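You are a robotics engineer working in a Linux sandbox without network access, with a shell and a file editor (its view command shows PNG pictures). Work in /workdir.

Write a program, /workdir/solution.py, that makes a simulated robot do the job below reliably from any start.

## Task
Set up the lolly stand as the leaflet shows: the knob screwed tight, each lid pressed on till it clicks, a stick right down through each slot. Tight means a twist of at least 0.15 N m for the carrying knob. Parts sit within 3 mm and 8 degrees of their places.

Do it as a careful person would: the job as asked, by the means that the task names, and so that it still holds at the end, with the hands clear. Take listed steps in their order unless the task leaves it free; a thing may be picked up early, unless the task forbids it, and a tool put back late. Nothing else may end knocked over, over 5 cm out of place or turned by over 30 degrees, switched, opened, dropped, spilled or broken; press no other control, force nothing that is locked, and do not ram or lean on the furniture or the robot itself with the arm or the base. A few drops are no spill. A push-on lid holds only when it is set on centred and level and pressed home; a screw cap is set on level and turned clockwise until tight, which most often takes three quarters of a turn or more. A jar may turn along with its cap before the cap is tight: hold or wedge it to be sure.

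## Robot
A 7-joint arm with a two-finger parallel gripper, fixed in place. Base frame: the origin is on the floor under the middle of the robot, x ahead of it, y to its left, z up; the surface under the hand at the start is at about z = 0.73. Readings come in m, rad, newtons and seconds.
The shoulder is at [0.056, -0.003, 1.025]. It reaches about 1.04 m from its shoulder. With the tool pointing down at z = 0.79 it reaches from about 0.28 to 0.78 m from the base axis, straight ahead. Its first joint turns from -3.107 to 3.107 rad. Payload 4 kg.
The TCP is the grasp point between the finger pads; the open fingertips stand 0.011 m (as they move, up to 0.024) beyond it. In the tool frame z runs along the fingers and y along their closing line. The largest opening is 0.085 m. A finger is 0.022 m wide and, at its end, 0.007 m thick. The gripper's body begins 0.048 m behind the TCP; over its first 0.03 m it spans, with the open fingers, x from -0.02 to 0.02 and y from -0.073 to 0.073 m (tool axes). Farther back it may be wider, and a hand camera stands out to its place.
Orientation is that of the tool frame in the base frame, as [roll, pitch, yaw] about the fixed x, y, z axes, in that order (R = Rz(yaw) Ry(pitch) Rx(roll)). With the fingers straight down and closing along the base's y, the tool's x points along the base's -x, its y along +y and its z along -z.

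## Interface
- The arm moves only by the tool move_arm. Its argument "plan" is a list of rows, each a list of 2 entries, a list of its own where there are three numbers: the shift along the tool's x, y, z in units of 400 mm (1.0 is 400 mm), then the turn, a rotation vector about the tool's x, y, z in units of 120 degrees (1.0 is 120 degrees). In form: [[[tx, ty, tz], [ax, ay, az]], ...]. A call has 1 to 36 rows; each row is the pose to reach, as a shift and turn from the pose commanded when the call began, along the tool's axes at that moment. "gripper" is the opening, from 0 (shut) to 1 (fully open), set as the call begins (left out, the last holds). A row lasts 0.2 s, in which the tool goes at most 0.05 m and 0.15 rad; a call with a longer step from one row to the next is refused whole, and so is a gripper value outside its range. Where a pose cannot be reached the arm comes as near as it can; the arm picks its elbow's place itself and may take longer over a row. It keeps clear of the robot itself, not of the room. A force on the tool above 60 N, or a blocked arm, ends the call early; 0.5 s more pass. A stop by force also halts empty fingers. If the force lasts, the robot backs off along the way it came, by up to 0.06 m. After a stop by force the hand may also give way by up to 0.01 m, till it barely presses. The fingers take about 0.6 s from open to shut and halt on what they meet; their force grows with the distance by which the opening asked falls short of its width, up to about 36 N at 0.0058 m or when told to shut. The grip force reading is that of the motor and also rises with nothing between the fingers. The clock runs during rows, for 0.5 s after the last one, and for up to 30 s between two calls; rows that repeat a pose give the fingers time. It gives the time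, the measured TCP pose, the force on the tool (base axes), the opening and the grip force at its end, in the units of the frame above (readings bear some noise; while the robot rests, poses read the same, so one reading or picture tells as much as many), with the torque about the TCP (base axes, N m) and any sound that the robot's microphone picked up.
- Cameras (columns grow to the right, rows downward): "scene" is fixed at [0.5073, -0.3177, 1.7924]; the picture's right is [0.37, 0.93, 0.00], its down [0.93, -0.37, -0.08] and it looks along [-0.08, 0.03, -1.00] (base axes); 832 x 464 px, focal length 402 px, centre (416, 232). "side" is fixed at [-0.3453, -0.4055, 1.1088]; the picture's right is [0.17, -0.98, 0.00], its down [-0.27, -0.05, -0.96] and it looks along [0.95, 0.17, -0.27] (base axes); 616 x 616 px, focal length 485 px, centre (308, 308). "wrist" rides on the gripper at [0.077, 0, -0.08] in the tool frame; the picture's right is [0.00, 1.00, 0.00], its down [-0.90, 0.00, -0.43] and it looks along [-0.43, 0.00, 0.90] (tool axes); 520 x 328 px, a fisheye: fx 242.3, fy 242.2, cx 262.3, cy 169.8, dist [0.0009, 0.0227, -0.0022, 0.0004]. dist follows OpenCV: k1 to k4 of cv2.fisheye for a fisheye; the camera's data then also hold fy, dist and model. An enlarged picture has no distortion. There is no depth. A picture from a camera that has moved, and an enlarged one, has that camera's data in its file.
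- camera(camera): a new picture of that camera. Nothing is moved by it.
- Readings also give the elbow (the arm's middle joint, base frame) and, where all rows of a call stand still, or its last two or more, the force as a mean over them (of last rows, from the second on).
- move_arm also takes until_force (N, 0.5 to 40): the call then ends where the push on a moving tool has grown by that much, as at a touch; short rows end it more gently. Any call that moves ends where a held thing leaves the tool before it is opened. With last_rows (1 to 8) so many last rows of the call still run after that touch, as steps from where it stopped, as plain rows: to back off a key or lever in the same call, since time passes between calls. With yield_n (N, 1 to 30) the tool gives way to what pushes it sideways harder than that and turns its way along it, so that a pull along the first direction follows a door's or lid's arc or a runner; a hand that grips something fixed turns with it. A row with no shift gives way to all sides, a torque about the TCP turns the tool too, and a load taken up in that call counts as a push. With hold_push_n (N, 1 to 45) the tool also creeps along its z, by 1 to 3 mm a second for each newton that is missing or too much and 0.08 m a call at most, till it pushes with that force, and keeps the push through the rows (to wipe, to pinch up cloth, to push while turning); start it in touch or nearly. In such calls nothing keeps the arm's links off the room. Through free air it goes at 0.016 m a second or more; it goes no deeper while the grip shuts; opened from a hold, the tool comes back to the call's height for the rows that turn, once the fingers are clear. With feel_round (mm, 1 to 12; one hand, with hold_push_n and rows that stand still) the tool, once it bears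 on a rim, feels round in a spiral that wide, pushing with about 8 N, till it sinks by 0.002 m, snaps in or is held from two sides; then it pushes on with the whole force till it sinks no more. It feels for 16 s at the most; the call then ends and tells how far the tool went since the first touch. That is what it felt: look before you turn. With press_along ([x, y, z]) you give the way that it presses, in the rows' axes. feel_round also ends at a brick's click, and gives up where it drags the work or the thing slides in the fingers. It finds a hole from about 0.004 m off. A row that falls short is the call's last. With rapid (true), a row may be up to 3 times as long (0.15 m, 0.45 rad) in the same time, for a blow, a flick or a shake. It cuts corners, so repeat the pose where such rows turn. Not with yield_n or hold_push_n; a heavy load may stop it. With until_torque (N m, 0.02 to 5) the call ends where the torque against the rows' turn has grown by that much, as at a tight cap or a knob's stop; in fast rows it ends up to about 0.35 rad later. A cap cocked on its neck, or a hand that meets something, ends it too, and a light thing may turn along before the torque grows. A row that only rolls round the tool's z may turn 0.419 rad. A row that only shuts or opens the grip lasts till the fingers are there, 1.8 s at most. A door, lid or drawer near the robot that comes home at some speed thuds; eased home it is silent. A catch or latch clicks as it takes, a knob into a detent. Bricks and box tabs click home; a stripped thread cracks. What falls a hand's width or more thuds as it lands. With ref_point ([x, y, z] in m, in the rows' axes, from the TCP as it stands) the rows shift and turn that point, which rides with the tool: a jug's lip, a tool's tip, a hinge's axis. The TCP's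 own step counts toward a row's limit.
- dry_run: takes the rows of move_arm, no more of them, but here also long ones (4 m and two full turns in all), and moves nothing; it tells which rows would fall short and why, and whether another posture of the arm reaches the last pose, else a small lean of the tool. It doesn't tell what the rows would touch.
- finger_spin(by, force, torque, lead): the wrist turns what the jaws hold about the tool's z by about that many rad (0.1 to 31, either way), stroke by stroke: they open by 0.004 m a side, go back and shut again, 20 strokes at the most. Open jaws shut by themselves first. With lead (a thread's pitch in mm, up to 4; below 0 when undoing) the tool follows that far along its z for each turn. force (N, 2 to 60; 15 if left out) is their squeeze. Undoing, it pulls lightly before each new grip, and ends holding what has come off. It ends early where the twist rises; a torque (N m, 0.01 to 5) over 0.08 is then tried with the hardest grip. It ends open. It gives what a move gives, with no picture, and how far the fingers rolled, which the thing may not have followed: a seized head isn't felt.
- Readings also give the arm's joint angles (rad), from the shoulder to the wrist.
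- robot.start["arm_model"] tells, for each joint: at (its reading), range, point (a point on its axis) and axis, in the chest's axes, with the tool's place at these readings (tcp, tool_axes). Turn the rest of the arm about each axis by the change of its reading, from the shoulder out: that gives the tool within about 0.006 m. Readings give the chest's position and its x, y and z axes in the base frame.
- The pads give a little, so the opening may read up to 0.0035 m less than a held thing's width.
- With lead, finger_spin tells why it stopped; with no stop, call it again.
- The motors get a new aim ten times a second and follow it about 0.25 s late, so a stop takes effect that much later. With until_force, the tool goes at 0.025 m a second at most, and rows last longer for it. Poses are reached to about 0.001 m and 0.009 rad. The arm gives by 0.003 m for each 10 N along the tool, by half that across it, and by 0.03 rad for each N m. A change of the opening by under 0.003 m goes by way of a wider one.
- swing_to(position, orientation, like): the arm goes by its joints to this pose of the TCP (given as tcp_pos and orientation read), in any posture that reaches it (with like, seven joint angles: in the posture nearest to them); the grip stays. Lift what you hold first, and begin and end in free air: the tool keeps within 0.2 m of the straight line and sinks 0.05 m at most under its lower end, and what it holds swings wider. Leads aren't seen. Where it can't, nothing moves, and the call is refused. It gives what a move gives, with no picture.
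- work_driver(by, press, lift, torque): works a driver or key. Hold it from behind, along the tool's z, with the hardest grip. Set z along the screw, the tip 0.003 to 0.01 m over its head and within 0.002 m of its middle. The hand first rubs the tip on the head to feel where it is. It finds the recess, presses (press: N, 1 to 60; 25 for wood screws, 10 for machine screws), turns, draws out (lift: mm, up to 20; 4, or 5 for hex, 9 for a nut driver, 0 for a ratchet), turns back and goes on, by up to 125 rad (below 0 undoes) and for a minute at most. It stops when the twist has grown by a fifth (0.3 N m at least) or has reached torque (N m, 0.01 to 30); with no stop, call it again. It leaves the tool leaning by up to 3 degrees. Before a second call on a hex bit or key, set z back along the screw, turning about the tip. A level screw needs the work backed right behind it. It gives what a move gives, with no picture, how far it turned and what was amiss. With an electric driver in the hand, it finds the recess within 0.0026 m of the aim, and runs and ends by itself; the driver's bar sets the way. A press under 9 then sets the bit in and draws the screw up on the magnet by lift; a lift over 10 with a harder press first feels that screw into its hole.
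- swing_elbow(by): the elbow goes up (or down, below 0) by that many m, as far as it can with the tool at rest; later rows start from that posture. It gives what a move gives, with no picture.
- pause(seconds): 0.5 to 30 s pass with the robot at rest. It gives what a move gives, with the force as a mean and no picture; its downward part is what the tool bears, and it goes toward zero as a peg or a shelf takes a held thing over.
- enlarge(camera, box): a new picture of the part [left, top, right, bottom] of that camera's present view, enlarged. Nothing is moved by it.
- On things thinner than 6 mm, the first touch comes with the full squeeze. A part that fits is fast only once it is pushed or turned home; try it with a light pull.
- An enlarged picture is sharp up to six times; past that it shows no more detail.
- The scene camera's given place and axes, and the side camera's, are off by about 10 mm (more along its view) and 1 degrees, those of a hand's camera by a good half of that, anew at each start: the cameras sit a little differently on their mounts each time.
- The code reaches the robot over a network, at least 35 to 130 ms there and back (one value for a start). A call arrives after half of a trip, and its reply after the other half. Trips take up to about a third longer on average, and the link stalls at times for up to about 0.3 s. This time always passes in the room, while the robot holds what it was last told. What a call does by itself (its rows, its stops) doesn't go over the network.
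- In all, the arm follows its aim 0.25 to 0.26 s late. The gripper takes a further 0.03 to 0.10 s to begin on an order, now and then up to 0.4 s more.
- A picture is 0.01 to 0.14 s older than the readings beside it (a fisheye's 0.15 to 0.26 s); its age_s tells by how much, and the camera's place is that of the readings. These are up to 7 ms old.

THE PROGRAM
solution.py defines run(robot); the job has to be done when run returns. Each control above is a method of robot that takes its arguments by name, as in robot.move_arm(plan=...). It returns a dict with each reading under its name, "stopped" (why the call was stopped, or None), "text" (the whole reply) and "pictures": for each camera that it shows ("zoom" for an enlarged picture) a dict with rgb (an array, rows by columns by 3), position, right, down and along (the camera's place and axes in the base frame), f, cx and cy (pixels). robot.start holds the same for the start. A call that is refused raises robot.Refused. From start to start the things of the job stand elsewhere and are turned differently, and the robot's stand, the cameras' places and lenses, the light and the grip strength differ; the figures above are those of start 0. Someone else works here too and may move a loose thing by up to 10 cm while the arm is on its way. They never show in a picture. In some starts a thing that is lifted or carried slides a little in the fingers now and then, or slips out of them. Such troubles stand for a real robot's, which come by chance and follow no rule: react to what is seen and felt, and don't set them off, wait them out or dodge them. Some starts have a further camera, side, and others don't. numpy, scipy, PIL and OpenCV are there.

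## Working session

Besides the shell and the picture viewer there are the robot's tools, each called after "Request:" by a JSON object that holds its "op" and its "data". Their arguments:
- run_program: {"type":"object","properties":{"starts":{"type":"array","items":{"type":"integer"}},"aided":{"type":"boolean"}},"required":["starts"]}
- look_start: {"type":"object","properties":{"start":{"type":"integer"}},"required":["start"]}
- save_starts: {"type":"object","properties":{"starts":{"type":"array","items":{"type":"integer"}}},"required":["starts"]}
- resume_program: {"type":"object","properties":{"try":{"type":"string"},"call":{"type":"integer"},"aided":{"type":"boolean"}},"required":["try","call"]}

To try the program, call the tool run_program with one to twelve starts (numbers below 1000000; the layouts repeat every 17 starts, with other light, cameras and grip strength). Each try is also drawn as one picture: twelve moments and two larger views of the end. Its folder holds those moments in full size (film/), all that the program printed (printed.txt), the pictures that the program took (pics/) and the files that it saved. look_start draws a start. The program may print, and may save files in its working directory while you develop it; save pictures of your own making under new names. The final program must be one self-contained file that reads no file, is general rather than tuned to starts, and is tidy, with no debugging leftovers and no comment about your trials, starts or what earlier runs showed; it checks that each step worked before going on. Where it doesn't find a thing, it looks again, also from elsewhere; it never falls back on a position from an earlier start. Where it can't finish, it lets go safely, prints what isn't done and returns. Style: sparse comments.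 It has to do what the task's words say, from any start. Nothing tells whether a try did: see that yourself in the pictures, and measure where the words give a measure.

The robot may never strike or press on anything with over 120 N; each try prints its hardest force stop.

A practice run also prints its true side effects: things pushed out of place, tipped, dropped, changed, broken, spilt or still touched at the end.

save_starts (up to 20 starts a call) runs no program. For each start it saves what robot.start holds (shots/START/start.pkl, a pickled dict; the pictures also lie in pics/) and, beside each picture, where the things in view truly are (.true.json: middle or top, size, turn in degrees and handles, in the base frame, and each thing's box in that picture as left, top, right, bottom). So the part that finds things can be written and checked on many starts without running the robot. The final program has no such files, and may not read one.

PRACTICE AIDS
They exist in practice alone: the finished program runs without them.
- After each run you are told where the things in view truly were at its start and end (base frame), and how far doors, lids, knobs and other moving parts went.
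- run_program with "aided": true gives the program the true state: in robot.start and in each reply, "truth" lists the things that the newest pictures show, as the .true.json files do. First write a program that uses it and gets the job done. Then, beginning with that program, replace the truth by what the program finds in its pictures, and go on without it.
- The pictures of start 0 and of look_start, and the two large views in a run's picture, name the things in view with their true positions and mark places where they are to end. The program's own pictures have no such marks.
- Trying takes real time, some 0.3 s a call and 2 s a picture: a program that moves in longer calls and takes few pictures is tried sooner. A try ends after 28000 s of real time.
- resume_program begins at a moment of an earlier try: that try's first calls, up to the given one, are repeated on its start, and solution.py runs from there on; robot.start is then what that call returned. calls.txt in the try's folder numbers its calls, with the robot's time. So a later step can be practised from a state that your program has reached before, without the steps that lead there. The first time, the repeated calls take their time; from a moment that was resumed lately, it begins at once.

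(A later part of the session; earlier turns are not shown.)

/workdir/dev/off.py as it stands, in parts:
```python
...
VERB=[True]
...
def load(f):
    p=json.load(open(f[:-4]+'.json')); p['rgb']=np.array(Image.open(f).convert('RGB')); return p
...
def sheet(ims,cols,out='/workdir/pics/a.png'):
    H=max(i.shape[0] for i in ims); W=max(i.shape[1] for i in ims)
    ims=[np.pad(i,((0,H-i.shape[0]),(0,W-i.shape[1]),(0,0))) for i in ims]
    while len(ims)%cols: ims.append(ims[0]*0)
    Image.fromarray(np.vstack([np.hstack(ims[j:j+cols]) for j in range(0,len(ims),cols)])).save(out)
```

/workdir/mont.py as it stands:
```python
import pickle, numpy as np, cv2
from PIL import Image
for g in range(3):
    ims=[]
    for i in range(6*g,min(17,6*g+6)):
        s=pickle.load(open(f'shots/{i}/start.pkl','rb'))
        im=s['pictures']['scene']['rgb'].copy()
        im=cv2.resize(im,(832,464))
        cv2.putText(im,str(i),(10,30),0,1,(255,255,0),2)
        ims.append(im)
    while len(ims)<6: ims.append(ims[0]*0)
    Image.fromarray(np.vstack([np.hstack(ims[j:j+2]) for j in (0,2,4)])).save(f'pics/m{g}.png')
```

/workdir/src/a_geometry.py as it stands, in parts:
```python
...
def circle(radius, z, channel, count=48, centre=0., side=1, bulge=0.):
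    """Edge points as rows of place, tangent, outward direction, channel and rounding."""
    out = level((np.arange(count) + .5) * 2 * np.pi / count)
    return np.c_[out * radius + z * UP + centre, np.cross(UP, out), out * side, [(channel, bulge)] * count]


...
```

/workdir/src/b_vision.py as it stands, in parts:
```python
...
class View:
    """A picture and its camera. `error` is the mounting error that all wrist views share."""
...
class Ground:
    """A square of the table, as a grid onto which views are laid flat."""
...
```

```bash
cd /workdir; cat src/b_vision.py
```

```text
# ---------------------------------------------------------------- pictures

class View:
    """A picture and its camera. `error` is the mounting error that all wrist views share."""

    def __init__(self, picture, error, width=.085):
        axes = np.array([picture[key] for key in ('right', 'down', 'along')]).T
        self.given = frame(Rotation.from_matrix(axes).as_matrix(), picture['position'])
        self.tool = self.given @ inv(MOUNT)
        self.error, self.width = error, width
        self.focal = np.array([picture['f'], picture.get('fy', picture['f'])])
        self.centre = np.array([picture['cx'], picture['cy']]) - .5
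        self.dist = picture.get('dist')
        self.raw = picture['rgb']  #D
        self.rgb = cv2.GaussianBlur(picture['rgb'].astype(np.float32), (0, 0), .8)
        self.size = np.array(self.rgb.shape[1::-1])
        r, g, b = self.rgb.transpose(2, 0, 1)
        light = (r + g + b) / 3
        self.channels = np.array([light, light, g - (r + b) / 2, r - g, r - b])

    @property
    def pose(self):
        return self.given @ twist(self.error)

    @property
    def eye(self):
        return self.pose[:3, 3]

    def project(self, points):
        local = apply(inv(self.pose), points)
        if self.dist is None:
            return self.centre + self.focal * local[..., :2] / np.maximum(local[..., 2:], 1e-4)
        angle = np.arctan2(norm(local[..., :2]), local[..., 2])
        angle = angle * np.polyval([*self.dist[::-1], 1], np.minimum(angle, 1.3) ** 2)
        return self.centre + self.focal * unit(local[..., :2]) * angle[..., None]

    def covers(self, pixels):
        inside = ((pixels > 3) & (pixels < self.size - 4)).all(-1)
        return inside if self.dist is None else inside & (norm(pixels - self.centre) < 1.08 * self.focal[0])

    def behind_hand(self, points, margin=.0005):
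        start, end = apply(inv(self.tool), self.eye), apply(inv(self.tool), points)
        boxes = hand_boxes(self.width)[:9] + np.array([-margin, margin])[:, None]
        shares = (boxes[None] - start) / (end - start + 1e-9)[:, None, None]
        enter, leave = shares.min(2).max(-1), shares.max(2).min(-1)
        return ((enter < leave) & (enter > 0) & (enter < 1)).any(1)

    def colour(self, channel):
        """Where the picture has a part's colour, whatever the light and the camera's cast."""
        logs = np.log(self.rgb + 8)
        tints = (logs - logs.mean(2, keepdims=True)).reshape(-1, 3)
        bright = self.channels[LIGHT].ravel() > np.median(self.channels[LIGHT])
        r, g, b = (logs - np.median(tints[bright], 0)).transpose(2, 0, 1)
        mask = {GREEN: (g - r > .1) & (g - b > .3), PINK: (r - g > .25) & (b - g > -.06),
                WOOD: (r - g > .1) & (g - b > .17) & (r - b > .4)}[channel]
        return mask.astype(np.float32)

    def sample(self, image, points):
        """An image's values at a grid of points; NaN where the view does not show them."""
        shown = np.ones(image.shape, np.uint8)
        for low, high in hand_boxes(self.width)[:9] if self.dist is not None else []:
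            corners = self.project(apply(self.tool, np.array(list(product(*zip(low - .002, high + .002))))))
            cv2.fillConvexPoly(shown, cv2.convexHull(corners.astype(np.int32)), 0)
        pixels = self.project(points).astype(np.float32)
        values = cv2.remap(np.where(shown, image, np.nan).astype(np.float32), pixels, None, cv2.INTER_LINEAR)
        return np.where(self.covers(pixels), values, np.nan)


class Edges:
    """The strength of a picture's edges across a thing's visible model edges, within a span."""

    def __init__(self, view, thing, others, span, model=None):
        eye = view.eye
        rows = edge_model(thing.kind, apply(inv(thing.pose), eye)) if model is None else model
        points = apply(thing.pose, rows[:, :3])
        ways, out = unit(eye - points), rows[:, 6:9] @ thing.pose[:3, :3].T
        across = unit(np.cross(rows[:, 3:6] @ thing.pose[:3, :3].T, ways))
        across *= np.sign((across * out).sum(1))[:, None]
        points = points + across * rows[:, 10:]
        channel, beside = rows[:, 9].astype(int), points + across * .0006
        hidden = ~view.covers(view.project(points)) | view.behind_hand(beside)
        if model is None:
            behind = thing.blocks(beside, -ways, 1.) & (channel >= GREEN)
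            hidden |= behind | thing.blocks(beside + ways * .002, ways, 1.) & (channel != LIGHT)
        for other in others:
            if other is not thing:
                hidden |= other.blocks(beside, ways, 1.)
        self.points, self.across, channel = points[~hidden], across[~hidden], channel[~hidden]
        self.step = norm(thing.ball()[0] - eye) / view.focal[0]
        self.half = max(int(span / self.step), 3)
        offsets = np.arange(-self.half - 1, self.half + 2) * self.step
        u, v = np.moveaxis(view.project(self.points[:, None] + self.across[:, None] * offsets[:, None]), -1, 0)
        values, light = (map_coordinates(view.channels, [u * 0 + which, v, u], order=1, mode='nearest')
                         for which in (channel[:, None], LIGHT))
        drop = (values[:, :-2] - values[:, 2:]) / (light.mean(1, keepdims=True) + 20)
        self.strength = np.where(channel[:, None] == PLAIN, abs(drop), drop)

    def support(self, shifts):
        """How well the edges would fit, for each shift of the thing."""
        index = np.rint(shifts @ self.across.T / self.step).astype(int) + self.half
        padded = np.pad(np.tanh(np.maximum(self.strength, 0) / .08), ((0, 0), (1, 1)))
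        return padded[np.arange(len(padded)), np.clip(index + 1, 0, 2 * self.half + 2)].sum(1)

    def offsets(self):
        """For each point the distance to the picture's edge, and whether there is one."""
        nearness = np.exp(-.5 * np.linspace(-1, 1, 2 * self.half + 1) ** 2)
        index = np.clip((self.strength * nearness).argmax(1), 1, 2 * self.half - 1)
        before, peak, after = (self.strength[np.arange(len(index)), index + k] for k in (-1, 0, 1))
        fraction = np.clip((after - before) / np.maximum(2 * (2 * peak - before - after), 1e-6), -1, 1)
        return (index - self.half + fraction) * self.step, (peak > .025) & (peak >= before) & (peak >= after)

    def equations(self, about):
        """Weighted rows that tie a small twist of the thing, in the frame `about`, to its edges."""
        offsets, found = self.offsets()
        noise = max(self.step, .0004)
        weight = found / noise / np.sqrt(1 + (offsets / noise) ** 2)
        points, across = apply(inv(about), self.points), self.across @ about[:3, :3]
        return np.c_[across, np.cross(points, across)] * weight[:, None], offsets * weight

    def agreeing(self):
        offsets, found = self.offsets()
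        return found & (abs(offsets) < max(self.step, .0006))


STANDING = np.array([.02, .02, 1e-5, 1e-5, 1e-5, .1])


def fit(views, group, others, search=.004, slack=STANDING, about=None):
    """Moves a rigid group of things onto its edges in the views. Returns the share that agrees.

    `slack` is how far each part of the twist may be expected to go, in the frame `about`."""
    about = group[0].pose.copy() if about is None else about
    starts = [thing.pose for thing in group]

    def edges_at(six, span):
        for thing, start in zip(group, starts):
            thing.pose = about @ twist(six) @ inv(about) @ start
        return [Edges(view, thing, others, span) for view in views for thing in group]

    six = np.zeros(6)
    edges = edges_at(six, search * 1.5)
    steps = np.arange(-search, search, max(min(e.step for e in edges), search / 25))
    shifts = np.zeros((len(steps) ** 2, 3))
    shifts[:, np.argsort(slack[:3])[1:]] = list(product(steps, steps))
    six[:3] = shifts[sum(e.support(shifts @ about[:3, :3].T) for e in edges).argmax()]
    for span in (.003, .002, .0015, .0012, .001):
        rows, wanted = zip(*(e.equations(about @ twist(six)) for e in edges_at(six, span)))
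        six += np.linalg.lstsq(np.vstack([*rows, np.diag(1 / slack)]), np.r_[np.concatenate(wanted), -six / slack],
                               rcond=None)[0]
    agreeing = np.concatenate([e.agreeing() for e in edges_at(six, .0015)])
    return agreeing.sum() / max(len(agreeing), 25)


def best_yaw(views, thing, model, yaws, others=()):
    """Turns a thing about its own axis to where `model` fits best. Returns how much that stands out."""
    poses = [thing.pose @ upright((0, 0, 0), yaw) for yaw in yaws]
    scores = np.zeros(len(poses))
    for view, (k, pose) in product(views, enumerate(poses)):
        edges = Edges(view, Thing(thing.kind, pose), [o for o in others if o is not thing], 0, model)
        scores[k] += np.tanh(np.maximum(edges.strength[:, 2:5].max(1), 0) / .15).sum()
    scores = scores - scores.min()
    top = np.where(abs(wrap(np.arange(len(yaws)) - scores.argmax(), len(yaws))) <= 3, scores, 0) ** 4
    nearby = yaws[scores.argmax()] + wrap(yaws - yaws[scores.argmax()], len(yaws) * (yaws[1] - yaws[0]))
    thing.pose = thing.pose @ upright((0, 0, 0), top @ nearby / max(top.sum(), 1e-9))
    return scores.max() / len(model) / len(views)


class Ground:
    """A square of the table, as a grid onto which views are laid flat."""

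    def __init__(self, centre, z, half=.55, cell=.0025):
        steps = np.arange(-half, half, cell)
        self.cell = cell
        self.points = np.stack(np.meshgrid(steps, steps, [0.], indexing='ij'), -1)[:, :, 0] + [*centre[:2], z]

    def lay(self, view, image, height=0.):
        return view.sample(image, self.points + height * UP)

    def slopes(self, view, height=0.):
        """The view's brightness gradient on the grid, squashed to a length under one."""
        light = self.lay(view, np.log(view.channels[LIGHT] + 8), height)
        slope = np.stack(np.gradient(light), -1)
        return slope / (norm(slope) + .04)[..., None]

    def disc(self, radius):
        size = int(radius / self.cell + 1)
        return (np.hypot(*np.mgrid[-size:size + 1, -size:size + 1]) * self.cell <= radius).astype(np.float32)

    def match(self, image, shape, yaws):
        """The pose at which `shape`, a test on level points, correlates best with the image."""
        size = int(.11 / self.cell)
        offsets = np.stack([*np.mgrid[-size:size + 1, -size:size + 1] * self.cell, np.zeros((2 * size + 1,) * 2)], -1)
        best = (-1, None)
        for yaw in yaws:
            pattern = cv2.GaussianBlur(shape(offsets @ turn(yaw * UP)).astype(np.float32), (0, 0), .8)
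            padded = np.nan_to_num(image).astype(np.float32) + .01 * (np.indices(image.shape).sum(0) % 2).astype(np.float32)
            scores = cv2.matchTemplate(padded, pattern, cv2.TM_CCOEFF_NORMED)
            i, j = np.unravel_index(scores.argmax(), scores.shape)
            if scores[i, j] > best[0]:
                best = (scores[i, j], upright(self.points[i + size, j + size], yaw))
        return best

    def peaks(self, scores, least):
        tops = (scores == maximum_filter(scores, 9)) & (scores > least)
        return self.points[tops][np.argsort(-scores[tops])]


def mean_of(layers, doubt=0.):
    """The mean over the layers that have a value; `doubt` counts against thin evidence."""
    return np.nansum(layers, 0) / np.maximum(np.isfinite(layers).sum(0) + doubt, 1e-6)
```

```bash
cd /workdir; cat src/c_scene.py; cat dev/off.py; cat dev/t3.py; cat solution.py
```

```text
# ---------------------------------------------------------------- the scene

# Colour, and (height, radius) of level cuts that lie inside a standing part.
CUTS = {'lid': (PINK, [(.007, .021)]),
        'knob': (PINK, [(.007, .01), (.025, .008), (.047, .015)]),
        'mould': (GREEN, [(.005, .013), (.035, .016), (.07, .018)])}


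class Scene:
    """What is known of the table: its height, the things on it and what the hand must keep off."""

    def __init__(self):
        self.error = np.zeros(6)
        self.table = .73
        self.things = []
        self.clutter = np.zeros((0, 4))
        self.walls = []
        self.leaflet = None

    def rough_middles(self, picture):
        """Where the green and the pink parts gather, from the room's camera."""
        view = View(picture, np.zeros(6))
        ground = Ground(np.zeros(2), self.table, 1.1, .005)
        middles = []
        for channel in (GREEN, PINK):
            points = ground.points[ground.lay(view, view.colour(channel), .03) > .5]
            points = points[norm(points[:, :2]) < 1.]
            middles.append(np.median(points, 0) if len(points) > 20 else None)
        return middles

    def find_holder(self, view, centre, height=0.):
        ground = Ground(centre, self.table + height)
        light = ground.lay(view, np.log(view.channels[LIGHT] + 8), .003)
        blur = [cv2.GaussianBlur(layer.astype(np.float32), (0, 0), 5) for layer in (np.nan_to_num(light), np.isfinite(light))]
        relief = np.clip(light - blur[0] / (blur[1] + 1e-6), -.15, .15)
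        shape = Thing('holder', np.eye(4))
        score, pose = ground.match(relief, lambda points: shape.contains(points + .002 * UP), np.radians(np.arange(0, 60, 5)))
        log('holder score', score)  #D
        return Thing('holder', pose) if score > .35 else None

    def find_base(self, views, centre):
        ground = Ground(centre, self.table)
        rims = mean_of([norm(ground.slopes(view, .003)) for view in views], .5)
        score, pose = ground.match(rims, lambda points: abs(norm(points) - .078) < .002, [0.])
        base = Thing('base', pose)
        share = fit(views, [base], self.things)
        log('base score', score, share)  #D
        return base if score > .25 and share > .4 else None

    def find_rack(self, views, centre):
        ground = Ground(centre, self.table, .6, .004)
        wood = mean_of([ground.lay(view, view.colour(WOOD), RACK[2] - .005) for view in views], .3)
        score, pose = ground.match(wood, lambda points: (abs(points) < RACK).all(-1), np.radians(np.arange(0, 180, 4)))
        rack = Thing('rack', pose)
        share = fit(views, [rack], self.things, .008)
        log('rack score', score, share)  #D
        if score < .55 or share < .4:
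            return None
        solid = ground.points[::2, ::2][cv2.erode(wood, np.ones((3, 3)))[::2, ::2] > .7]
        solid = solid[(abs(apply(inv(rack.pose), solid)) > RACK + .02).any(1)]
        self.clutter = np.c_[solid + .1 * UP, np.full(len(solid), .006)]
        return rack

    def find_standing(self, kind, views, centre, half=.55):
        """The standing parts of a kind, best first, that are not among the known things."""
        ground, (channel, cuts) = Ground(centre, self.table, half), CUTS[kind]
        layers = []
        for view in views:
            mask = view.colour(channel)
            filled = []
            for z, radius in cuts:
                flat, disc = ground.lay(view, mask, z), ground.disc(radius)
                share, shown = (cv2.filter2D(layer.astype(np.float32), -1, disc / disc.sum())
                                for layer in (np.nan_to_num(flat), np.isfinite(flat)))
                filled.append(np.where(shown > .9, share, np.nan))
            layers.append(np.mean(filled, 0))
        found = []
        for place in ground.peaks(mean_of(layers, .1), .65)[:25]:
            part = Thing(kind, upright(place))
            if any(norm(place[:2] - t.origin[:2]) < .03 for t in self.things + [t for _, t in found]):
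                continue
            share = fit(views, [part], self.things, .006)
            log('  ', kind, part.origin, round(share, 2))  #D
            if share > .6:
                found.append((share, part))
        return [part for _, part in sorted(found, key=lambda pair: -pair[0])]

    def calibrate(self, views, things):
        """Fits the camera's mounting error, the table's height and the standing things together."""
        for span in (.003, .003, .002, .0015, .001, .001):
            blocks, wanted = [], []
            for view, (k, thing) in product(views, enumerate(things)):
                edges = Edges(view, thing, self.things, span)
                if edges.agreeing().sum() < .3 * len(edges.points):
                    continue
                own, offsets = edges.equations(thing.pose)
                block = np.zeros((len(own), 7 + 3 * len(things)))
                block[:, :6], block[:, 6] = -edges.equations(view.pose)[0], own[:, 2]
                block[:, 7 + 3 * k:10 + 3 * k] = own[:, [0, 1, 5]]
                blocks.append(block)
                wanted.append(offsets)
            damping = np.diag(np.full(7 + 3 * len(things), 30.))
            change = np.linalg.lstsq(np.vstack([*blocks, damping]), np.r_[np.concatenate(wanted), 0 * damping[0]], rcond=None)[0]
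            self.shift_calibration(change[:7])
            for thing, (x, y, yaw) in zip(things, change[7:].reshape(-1, 3)):
                thing.pose = thing.pose @ upright((x, y, 0), yaw)
        log('calibrated', self.error, self.table, np.median(abs(np.concatenate(wanted))))  #D

    def shift_calibration(self, change):
        error = twist(self.error) @ twist(change[:6])
        self.error[:] = *error[:3, 3], *rotvec(error[:3, :3])
        self.table += change[6]
        for thing in self.things:
            thing.pose = raised(thing.pose, change[6])

    def calibrate_roughly(self, views, centre):
        """A first calibration, from where the holder seems to lie in each view. Returns the holder."""
        seen = []
        for view in views:
            holder = self.find_holder(view, centre)
            if holder and fit([view], [holder], [], .005, np.array([.02, .02, .02, .02, .02, .1])) > .45:
                edges = Edges(view, holder, [], .002)
                offsets, good = edges.offsets()[0], edges.agreeing()
                seen.append((view, holder, edges.points[good], edges.across[good], offsets[good]))
        if len(seen) < 3:
            return None
        holder = Thing('holder', upright([*seen[0][1].origin[:2], self.table], seen[0][1].yaw))
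        sights = []
        for view, own, points, across, offsets in seen:
            relabel = upright((0, 0, 0), own.yaw - holder.yaw - wrap(own.yaw - holder.yaw, np.pi / 3))
            sights.append((view, apply(relabel @ inv(own.pose), points), across @ view.pose[:3, :3],
                           apply(inv(view.pose), points + across * offsets[:, None])))
        for _ in range(5):
            rows, wanted = [np.diag(np.repeat([.03, 0], [7, 3]))], [np.zeros(10)]
            for view, model, across, found in sights:
                points = apply(inv(view.pose) @ holder.pose, model)
                normal = across @ (inv(view.pose) @ holder.pose)[:3, :3]
                rows.append(np.c_[-across, -np.cross(points, across), normal[:, [2, 0, 1]], np.cross(model, normal)[:, 2]])
                wanted.append(((found - points) * across).sum(1))
            change = np.linalg.lstsq(np.vstack(rows), np.concatenate(wanted), rcond=None)[0]
            self.shift_calibration(change[:7])
            holder.pose = holder.pose @ upright((*change[7:9], change[6]), change[9])
        log('rough', len(seen), self.error, self.table, np.median(abs(np.concatenate(wanted))))  #D
        return holder
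import sys,glob,json,pickle,time,re,numpy as np
np.set_printoptions(precision=4,suppress=True,linewidth=200)
from PIL import Image
VERB=[True]
def log(*a):
    if VERB[0]: print(*a)
for f in sorted(glob.glob('/workdir/src/[a-y]_*.py')): exec(compile(open(f).read(),f,'exec'))
def truth(s):
    return json.load(open(f'/workdir/shots/{s%17}/pics/000_scene.true.json'))['things']
def load(f):
    p=json.load(open(f[:-4]+'.json')); p['rgb']=np.array(Image.open(f).convert('RGB')); return p
def overlay(view,things,others=None,scale=1):
    im=cv2.resize(view.raw,None,fx=scale,fy=scale,interpolation=cv2.INTER_CUBIC)
    for t in things:
        e=Edges(view,t,things if others is None else others,.0015)
        for p,ok in zip(view.project(e.points),e.agreeing()):
            cv2.circle(im,tuple((((p+.5)*scale-.5)*16).astype(int)),16,(0,0,255) if ok else (255,0,0),-1,cv2.LINE_AA,4)
    return im
def sheet(ims,cols,out='/workdir/pics/a.png'):
    H=max(i.shape[0] for i in ims); W=max(i.shape[1] for i in ims)
    ims=[np.pad(i,((0,H-i.shape[0]),(0,W-i.shape[1]),(0,0))) for i in ims]
    while len(ims)%cols: ims.append(ims[0]*0)
    Image.fromarray(np.vstack([np.hstack(ims[j:j+cols]) for j in range(0,len(ims),cols)])).save(out)
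exec(open('/workdir/dev/off.py').read())
print(MOUNT)
for s in map(int,sys.argv[1:]):
    print('== start',s); t0=time.time()
    L=pickle.load(open(f'runs/009_start{s}/log.pkl','rb')); sc=Scene()
    mids=sc.rough_middles(load(f'runs/009_start{s}/pics/000_scene.png')); C=(mids[0]+mids[1])/2; print(mids)
    V=[View(l['pic'],sc.error) for l in L]; F=[v for v in V if v.dist is not None]; Zs=[v for v in V if v.dist is None]
    h=sc.calibrate_roughly(F[:4],C); sc.things.append(h); print(time.time()-t0)
    sc.calibrate(F,[h])
    for k in('lid','knob','mould'): sc.things+=sc.find_standing(k,F,C)
    print(time.time()-t0)
    sc.calibrate(F,sc.things)
    sc.calibrate(V,sc.things)
    sc.things+=[sc.find_base(F,C),sc.find_rack(F,C)]; sc.things=[t for t in sc.things if t]
    print(time.time()-t0)
    for t in truth(s):
        if 'stick' in t['name']: continue
        d=[norm(x.origin[:2]-t['centre'][:2]) for x in sc.things]; x=sc.things[np.argmin(d)]
        print(x.kind,np.round((x.origin[:2]-t['centre'][:2])*1e3,1),end=' ')
    print(); print([t.kind for t in sc.things].count('lid'),len(sc.things))
    pickle.dump((sc.error,sc.table,[(t.kind,t.pose) for t in sc.things]),open(f'/tmp/sc{s}.pkl','wb'))
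sheet([overlay(v,sc.things,scale=2) for v in F[:1]+F[2:3]+F[4:]],2)
import numpy as np, pickle
from scipy.spatial.transform import Rotation as Rot
np.set_printoptions(precision=4,suppress=True,linewidth=200)
def orient(yaw,tilt=0):
    return Rot.from_euler('z',yaw).as_matrix()@Rot.from_euler('y',-tilt).as_matrix()@np.diag([1.,-1,-1])
def tip(w): return .024-.0571*(1-np.sqrt(1-np.clip((w/2-.0042)/.0571,-1,1)**2))
class A:
    def __init__(s,robot):
        s.rb=robot; s.r=robot.start; s.sync()
    def sync(s):
        r=s.r; s.p=np.array(r['tcp_pos']); s.R=Rot.from_euler('xyz',r['orientation']).as_matrix()
        y=s.R[:,1]; h=np.arctan2(y[0],-y[1]); g=np.arctan2(s.p[1],s.p[0]-.06)+r['joint angles'][6]
        s.h=g+(h-g+np.pi)%(2*np.pi)-np.pi; s.t=np.arcsin(s.R[2,0])
    def show(s,tag,r):
        s.r=r; print(tag,r['time'],r['tcp_pos'],'d',np.round((r['tcp_pos']-s.p)*1e3,1),'F',r['ft_force'],'M',r['moment'],'w',r['width'],r['grasp_force'],r['stopped'],{k:v for k,v in r.items() if k not in('stopped','text','time','tcp_pos','orientation','ft_force','moment','width','grasp_force','joint angles','elbow','chest position','chest axes','truth','pictures',"joints allow a turn about the tool's z of")})
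    def go(s,p,h=None,t=None,step=.035,hold=0,tag='go',**kw):
        h=s.h if h is None else h; t=s.t if t is None else t; p=np.array(p,float)
        n=int(max(1,np.ceil(np.linalg.norm(p-s.p)/step),np.ceil(np.hypot(h-s.h,t-s.t)/.125)))
        rows=[]
        for k in list(range(1,n+1))+[n]*hold:
            f=k/n; R=orient(s.h+(h-s.h)*f,s.t+(t-s.t)*f)
            rows.append([list(s.R.T@(p-s.p)*f/.4),list(Rot.from_matrix(s.R.T@R).as_rotvec()/np.radians(120))])
        r=s.rb.move_arm(plan=rows,**kw); s.p=p; s.R=R; s.h=h; s.t=t; s.show(tag,r)
        if r['stopped']: s.sync()
        return r
    def grip(s,w): return s.go(s.p,hold=4,gripper=w/.085,tag='grip')
    def via(s,p,h,t,z=.97):
        s.go([*s.p[:2],max(z,s.p[2])],tag=' up'); s.go([p[0],p[1],z],h,t,tag=' over'); s.go(p,hold=2)
    def look(s,box=(172,140,352,320)):
        z=s.rb.enlarge(camera='wrist',box=list(box))['pictures']['zoom']
        Rc=np.array([z['right'],z['down'],z['along']]).T
        print('   cam in cmd',s.R.T@(z['position']-s.p),s.R.T@Rc[:,2],s.R.T@Rc[:,0])
    def side(s,X,h=50):
        p=s.rb.start['pictures']['side']; d=np.array(X)-p['position']; u,v=p['cx']+p['f']*(d@p['right'])/(d@p['along']), p['cy']+p['f']*(d@p['down'])/(d@p['along'])
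        s.rb.enlarge(camera='side',box=[int(u-h),int(v-h),int(u+h),int(v+h)])
import cv2
def run(robot):
    p=robot.start['pictures']['scene']; im=cv2.GaussianBlur(p['rgb'].astype(np.float32),(0,0),1)+8
    L=np.log(im); L-=np.median((L-L.mean(2,keepdims=True)).reshape(-1,3),0); r,g,b=L.transpose(2,0,1)
    out=[]
    for m in ((g-r>.2)&(g-b>.5),(r-g>.3)&(b-g>0)&(im.mean(2)>50)):
        v,u=np.nonzero(m); d=np.array(p['along'])+np.outer((u-p['cx'])/p['f'],p['right'])+np.outer((v-p['cy'])/p['f'],p['down'])
        X=p['position']+d*((.76-p['position'][2])/d[:,2:]); out.append(np.median(X,0)[:2])
    C=(out[0]+out[1])/2; S=np.array([.056,0]); az=np.arctan2(*(C-S)[::-1])
    H=np.array([t['centre'][:2] for t in robot.start['truth'] if t['name']=='ring holder'][0])
    a=A(robot); log=[]
    def view(xy,z,h,t,zoom=None):
        R=orient(h,t); a.go(np.r_[xy,.73+z]-R@[.077,0,-.08],h,t,step=.045,hold=2)
        r=robot.camera(camera='wrist'); w=r['pictures']['wrist']; log.append(dict(pic=w,r=a.r)); print(a.r['joint angles'],a.r['elbow'])
        if zoom is not None:
            d=np.array(zoom)-w['position']; x,y,zz=d@w['right'],d@w['down'],d@w['along']; q=np.hypot(x,y); th=np.arctan2(q,zz)
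            u,v=w['cx']+w['f']*th*x/q,w['cy']+w['f']*th*y/q; u=np.clip(u,81,439); v=np.clip(v,81,247)
            log.append(dict(pic=robot.enlarge(camera='wrist',box=[int(u-80),int(v-80),int(u+80),int(v+80)])['pictures']['zoom'],r=a.r))
    e=np.array([np.cos(az),np.sin(az)])
    a.go(np.r_[C-.1*e,1.04],step=.045)
    view(C,.42,az,.5)
    Q=C+.3*(H-C)-.03*e; be=np.arctan2(*(H-Q)[::-1]); s=np.sign(be-az)
    view(Q,.35,be,.7,[*H,.73]); view(Q,.33,be-s*1.57,.3,[*H,.73]); view(Q,.31,be-s*3.1,-.1,[*H,.73])
    n=np.array([-e[1],e[0]])*s
    view(C-.2*n,.38,az-s*.3,.5); view(C-.12*n+.14*e,.35,az,.6)
    pickle.dump(log,open('log.pkl','wb'))
```

```bash
cd /workdir; cat dev/t4.py; echo ------; cat dev/t5.py; echo -----; cat dev/lib1.py; ls runs/008_start4 runs/008_start4/pics; cat dev/mont.py; python - <<'E'
import json
for t in json.load(open('shots/0/pics/000_scene.true.json'))['things']: print(t)
E
```

```text
exec(open('/workdir/dev/off.py').read())
VERB[0]=False
ims=[]; out={}
for s in (0,1,2,3,5,6,7,8,9,10,11,12):
    L=pickle.load(open(f'runs/009_start{s}/log.pkl','rb')); sc=Scene()
    mids=sc.rough_middles(load(f'runs/009_start{s}/pics/000_scene.png')); C=(mids[0]+mids[1])/2
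    V=[View(l['pic'],sc.error) for l in L]; F=[v for v in V if v.dist is not None]; Zs=[v for v in V if v.dist is None]
    h=sc.calibrate_roughly(F[:4],C); sc.things.append(h)
    res=[]
    for vs in (F,Zs,V):
        sc.calibrate(vs,[h]); res.append(np.r_[sc.error*1e3,sc.table*1e3-730])
        # pad front faces
        y,z=np.meshgrid(np.arange(-.062,.062,.0002),np.arange(.02,-.04,-.0002)); P=apply(F[0].tool,np.stack([y*0+.011,y,z],-1))
        im=np.mean([cv2.remap(v.raw,F[0].project(P).astype(np.float32),None,cv2.INTER_CUBIC) for v in F[:1]],0)
    ims.append(np.clip(im*2,0,255).astype(np.uint8)); 
    for yy in(-.0425,.0425): cv2.line(ims[-1],(int((yy+.062)/.0002),0),(int((yy+.062)/.0002),300),(255,0,0))
    cv2.line(ims[-1],(0,int((.02-fingertip(.085))/.0002)),(620,int((.02-fingertip(.085))/.0002)),(255,0,0))
    print(s,np.round(res[2],2),'F-V',np.round(res[0]-res[2],2),'Z-V',np.round(res[1]-res[2],2))
    T=[t for t in truth(s) if 'holder' in t['name']][0]; print('    holder',np.round((h.origin[:2]-T['centre'][:2])*1e3,1),round(np.degrees(wrap(h.yaw-np.radians(T['yaw']),np.pi/3)),1))
    out[s]=(sc.error.copy(),sc.table,h.pose,C)
pickle.dump(out,open('dev/cal9.pkl','wb'))
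sheet(ims,3)
------
exec(open('/workdir/dev/off.py').read())
VERB[0]=False
cal=pickle.load(open('dev/cal9.pkl','rb')); ims=[]
for s in (1,3,8,9,12):
    L=pickle.load(open(f'runs/009_start{s}/log.pkl','rb')); sc=Scene(); sc.error[:],sc.table,hp,C=cal[s]
    F=[View(l['pic'],sc.error) for l in L if 'dist' in l['pic']]
    r=sc.find_rack(F,C)
    st=np.array([t['centre'][:2] for t in truth(s) if 'stick' in t['name']]); print(s, r.origin[:2]-st.mean(0), np.degrees(r.yaw),[t['yaw'] for t in truth(s) if 'stick' in t['name']][0])
    # offsets per side of top / bottom outline
    A=[];b=[]
    for v in F:
        e=Edges(v,r,[],.006); o,ok=e.offsets(); P=apply(inv(r.pose),e.points); n=e.across@r.pose[:3,:3]
        for p,nn,oo in zip(P[ok],n[ok],o[ok]):
            side=abs(abs(p[0])-RACK[0])<1e-5
            A.append([nn[0],nn[1],nn[0]*np.sign(p[0])*side,nn[1]*np.sign(p[1])*(not side),nn[2]*(p[2]>.01),np.cross(p,nn)[2]]); b.append(oo)
    A=np.array(A);b=np.array(b); w=np.ones(len(b))
    for i in range(10): x=np.linalg.lstsq(A*w[:,None],b*w,rcond=None)[0]; w=1/np.sqrt(1+((A@x-b)/.0005)**2)
    print('   ',x*1e3)
    g=Ground(C,sc.table)
    lay=[np.stack([g.lay(v,v.rgb[...,c]) for c in range(3)],-1) for v in F]
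    ims.append(np.nan_to_num(np.nanmedian(lay,0)).astype(np.uint8))
    sl=mean_of([g.slopes(v) for v in F],.5); ims.append(np.dstack([sl*127+127,norm(sl)*255]).astype(np.uint8))
    if s==1: ims+=[(F[0].colour(c)[...,None]*F[0].raw).astype(np.uint8) for c in (PINK,WOOD)]
sheet(ims,4)
-----
import numpy as np, pickle
from scipy.spatial.transform import Rotation as Rot
np.set_printoptions(precision=4,suppress=True,linewidth=200)
def orient(yaw,tilt=0):
    return Rot.from_euler('z',yaw).as_matrix()@Rot.from_euler('y',-tilt).as_matrix()@np.diag([1.,-1,-1])
def tip(w): return .024-.0571*(1-np.sqrt(1-np.clip((w/2-.0042)/.0571,-1,1)**2))
class A:
    def __init__(s,robot):
        s.rb=robot; s.r=robot.start; s.sync()
    def sync(s):
        r=s.r; s.p=np.array(r['tcp_pos']); s.R=Rot.from_euler('xyz',r['orientation']).as_matrix()
        y=s.R[:,1]; h=np.arctan2(y[0],-y[1]); g=np.arctan2(s.p[1],s.p[0]-.06)+r['joint angles'][6]
        s.h=g+(h-g+np.pi)%(2*np.pi)-np.pi; s.t=np.arcsin(s.R[2,0])
    def show(s,tag,r):
        s.r=r; print(tag,r['time'],r['tcp_pos'],'d',np.round((r['tcp_pos']-s.p)*1e3,1),'F',r['ft_force'],'M',r['moment'],'w',r['width'],r['grasp_force'],r['stopped'],{k:v for k,v in r.items() if k not in('stopped','text','time','tcp_pos','orientation','ft_force','moment','width','grasp_force','joint angles','elbow','chest position','chest axes','truth','pictures',"joints allow a turn about the tool's z of")})
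    def go(s,p,h=None,t=None,step=.035,hold=0,tag='go',**kw):
        h=s.h if h is None else h; t=s.t if t is None else t; p=np.array(p,float)
        n=int(max(1,np.ceil(np.linalg.norm(p-s.p)/step),np.ceil(np.hypot(h-s.h,t-s.t)/.125)))
        rows=[]
        for k in list(range(1,n+1))+[n]*hold:
            f=k/n; R=orient(s.h+(h-s.h)*f,s.t+(t-s.t)*f)
            rows.append([list(s.R.T@(p-s.p)*f/.4),list(Rot.from_matrix(s.R.T@R).as_rotvec()/np.radians(120))])
        r=s.rb.move_arm(plan=rows,**kw); s.p=p; s.R=R; s.h=h; s.t=t; s.show(tag,r)
        if r['stopped']: s.sync()
        return r
    def grip(s,w): return s.go(s.p,hold=4,gripper=w/.085,tag='grip')
    def via(s,p,h,t,z=.97):
        s.go([*s.p[:2],max(z,s.p[2])],tag=' up'); s.go([p[0],p[1],z],h,t,tag=' over'); s.go(p,hold=2)
    def look(s,box=(172,140,352,320)):
        z=s.rb.enlarge(camera='wrist',box=list(box))['pictures']['zoom']
        Rc=np.array([z['right'],z['down'],z['along']]).T
        print('   cam in cmd',s.R.T@(z['position']-s.p),s.R.T@Rc[:,2],s.R.T@Rc[:,0])
    def side(s,X,h=50):
        p=s.rb.start['pictures']['side']; d=np.array(X)-p['position']; u,v=p['cx']+p['f']*(d@p['right'])/(d@p['along']), p['cy']+p['f']*(d@p['down'])/(d@p['along'])
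        s.rb.enlarge(camera='side',box=[int(u-h),int(v-h),int(u+h),int(v+h)])
runs/008_start4:
calls.txt
film
film.png
pics
printed.txt
solution.py

runs/008_start4/pics:
057_zoom.json
057_zoom.png
058_side.json
058_side.png
090_zoom.json
090_zoom.png
096_zoom.json
096_zoom.png
101_zoom.json
101_zoom.png
105_zoom.json
105_zoom.png
111_zoom.json
111_zoom.png
112_zoom.json
112_zoom.png
117_zoom.json
117_zoom.png
121_zoom.json
121_zoom.png
126_zoom.json
126_zoom.png
129_zoom.json
129_zoom.png
145_zoom.json
145_zoom.png
149_zoom.json
149_zoom.png
150_zoom.json
150_zoom.png
155_zoom.json
155_zoom.png
159_zoom.json
159_zoom.png
161_zoom.json
161_zoom.png
165_zoom.json
165_zoom.png
167_zoom.json
167_zoom.png
168_zoom.json
168_zoom.png
171_zoom.json
171_zoom.png
172_zoom.json
172_zoom.png
import sys, numpy as np, cv2
from PIL import Image
out=sys.argv[1]; cols=int(sys.argv[2]); w=int(sys.argv[3]); fs=sys.argv[4:]
ims=[]
for f in fs:
    im=np.array(Image.open(f).convert('RGB')); h=int(im.shape[0]*w/im.shape[1])
    im=cv2.resize(im,(w,h),interpolation=cv2.INTER_AREA if w<im.shape[1] else cv2.INTER_CUBIC)
    cv2.putText(im,f.split('/')[-1][:-4],(3,14),0,.45,(255,255,0),1); ims.append(im)
H=max(i.shape[0] for i in ims)
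ims=[np.pad(i,((0,H-i.shape[0]),(0,0),(0,0))) for i in ims]
while len(ims)%cols: ims.append(ims[0]*0)
Image.fromarray(np.vstack([np.hstack(ims[j:j+cols]) for j in range(0,len(ims),cols)])).save(out)
{'name': 'lolly stand base', 'centre': [0.598, -0.36, 0.777], 'size': [0.156, 0.156, 0.094], 'yaw': -137.0, 'tilt': 0, 'foot_top_z': [0.73, 0.823], 'box': [386, 265, 445, 325]}
{'name': 'ring holder', 'centre': [0.831, -0.265, 0.741], 'size': [0.176, 0.159, 0.022], 'yaw': -105.0, 'tilt': 0, 'foot_top_z': [0.73, 0.752], 'box': [448, 333, 516, 398]}
{'name': 'lolly mould', 'centre': [0.415, -0.345, 0.767], 'size': [0.044, 0.044, 0.075], 'yaw': -107.0, 'tilt': 0, 'foot_top_z': [0.73, 0.805], 'box': [386, 218, 403, 235]}
{'name': 'lolly stick', 'centre': [0.521, -0.53, 0.795], 'size': [0.01, 0.002, 0.114], 'yaw': -35.0, 'tilt': 1, 'foot_top_z': [0.738, 0.852]}
{'name': 'lolly mould', 'centre': [0.223, -0.395, 0.767], 'size': [0.044, 0.044, 0.075], 'yaw': 147.0, 'tilt': 0, 'foot_top_z': [0.73, 0.805], 'box': [341, 155, 358, 174]}
{'name': 'lolly stick', 'centre': [0.502, -0.557, 0.795], 'size': [0.01, 0.002, 0.114], 'yaw': -35.0, 'tilt': 1, 'foot_top_z': [0.738, 0.852], 'box': [322, 287, 331, 294]}
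{'name': 'lolly mould', 'centre': [0.273, -0.314, 0.767], 'size': [0.044, 0.044, 0.075], 'yaw': -64.0, 'tilt': 0, 'foot_top_z': [0.73, 0.805], 'box': [377, 161, 394, 180]}
{'name': 'lolly stick', 'centre': [0.483, -0.585, 0.795], 'size': [0.01, 0.002, 0.114], 'yaw': -35.0, 'tilt': 1, 'foot_top_z': [0.738, 0.852], 'box': [307, 284, 319, 290]}
{'name': 'lolly mould', 'centre': [0.459, -0.445, 0.767], 'size': [0.044, 0.044, 0.075], 'yaw': 38.0, 'tilt': 0, 'foot_top_z': [0.73, 0.805], 'box': [355, 248, 373, 266]}
{'name': 'lolly stick', 'centre': [0.466, -0.609, 0.795], 'size': [0.01, 0.002, 0.114], 'yaw': -35.0, 'tilt': 1, 'foot_top_z': [0.738, 0.852], 'box': [296, 281, 306, 287]}
{'name': 'lolly mould', 'centre': [0.307, -0.416, 0.767], 'size': [0.044, 0.044, 0.075], 'yaw': 17.0, 'tilt': 0, 'foot_top_z': [0.73, 0.805], 'box': [344, 189, 362, 206]}
{'name': 'lolly stick', 'centre': [0.446, -0.637, 0.795], 'size': [0.01, 0.002, 0.114], 'yaw': -35.0, 'tilt': 1, 'foot_top_z': [0.738, 0.852], 'box': [280, 278, 294, 284]}
{'name': 'lolly mould', 'centre': [0.339, -0.562, 0.767], 'size': [0.044, 0.044, 0.075], 'yaw': -49.0, 'tilt': 0, 'foot_top_z': [0.73, 0.805], 'box': [294, 221, 314, 238]}
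{'name': 'lolly stick', 'centre': [0.429, -0.662, 0.795], 'size': [0.01, 0.002, 0.114], 'yaw': -35.0, 'tilt': 1, 'foot_top_z': [0.738, 0.852], 'box': [269, 275, 282, 281]}
{'name': 'carrying knob', 'centre': [0.524, -0.162, 0.759], 'size': [0.032, 0.032, 0.058], 'yaw': -2.0, 'tilt': 0, 'foot_top_z': [0.73, 0.788], 'box': [470, 234, 484, 247]}
{'name': 'mould lid', 'centre': [0.655, -0.131, 0.741], 'size': [0.044, 0.044, 0.022], 'yaw': 100.0, 'tilt': 0, 'foot_top_z': [0.73, 0.752], 'box': [496, 274, 514, 292]}
```

View /workdir/start0/pics/000_scene.png

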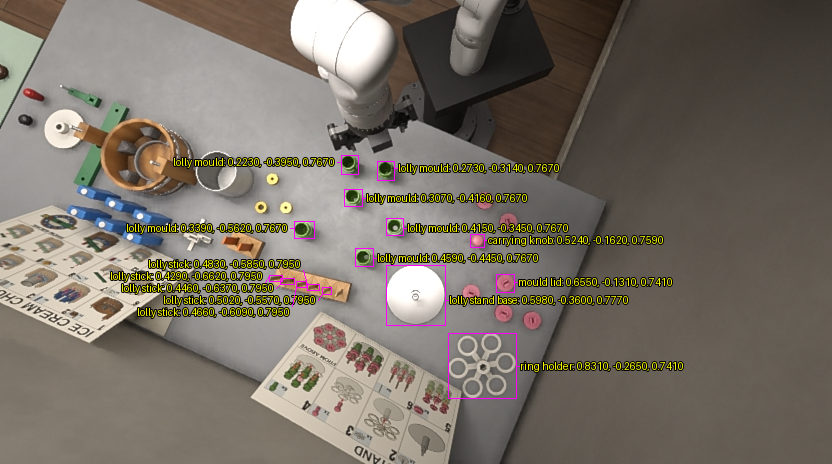

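```bash
cd /workdir; cat > dev/t6.py <<'E'
exec(open('/workdir/dev/off.py').read())
VERB[0]=False
ims=[]
for s in range(17):
    st=pickle.load(open(f'shots/{s}/start.pkl','rb')); p=st['pictures']['scene']
    v=View(p,np.zeros(6)); g=Ground(np.array([.45,0]),.73,.75,.004)
    im=np.nan_to_num(np.stack([g.lay(v,v.rgb[...,c]) for c in range(3)],-1)).astype(np.uint8)[::-1,::-1].copy()
    def px(x): return (int(374-(x[1]+.75)/.004),int(374-(x[0]+.3)/.004))
    cv2.circle(im,px((.06,0)),4,(255,0,0),-1); cv2.circle(im,px(st['tcp_pos']),3,(0,255,255),-1)
    cv2.putText(im,str(s),(5,20),0,.7,(255,255,0),2)
    ims.append(im[:330])
sheet(ims,5)
E
python dev/t6.py
```

```text
(no output)
```

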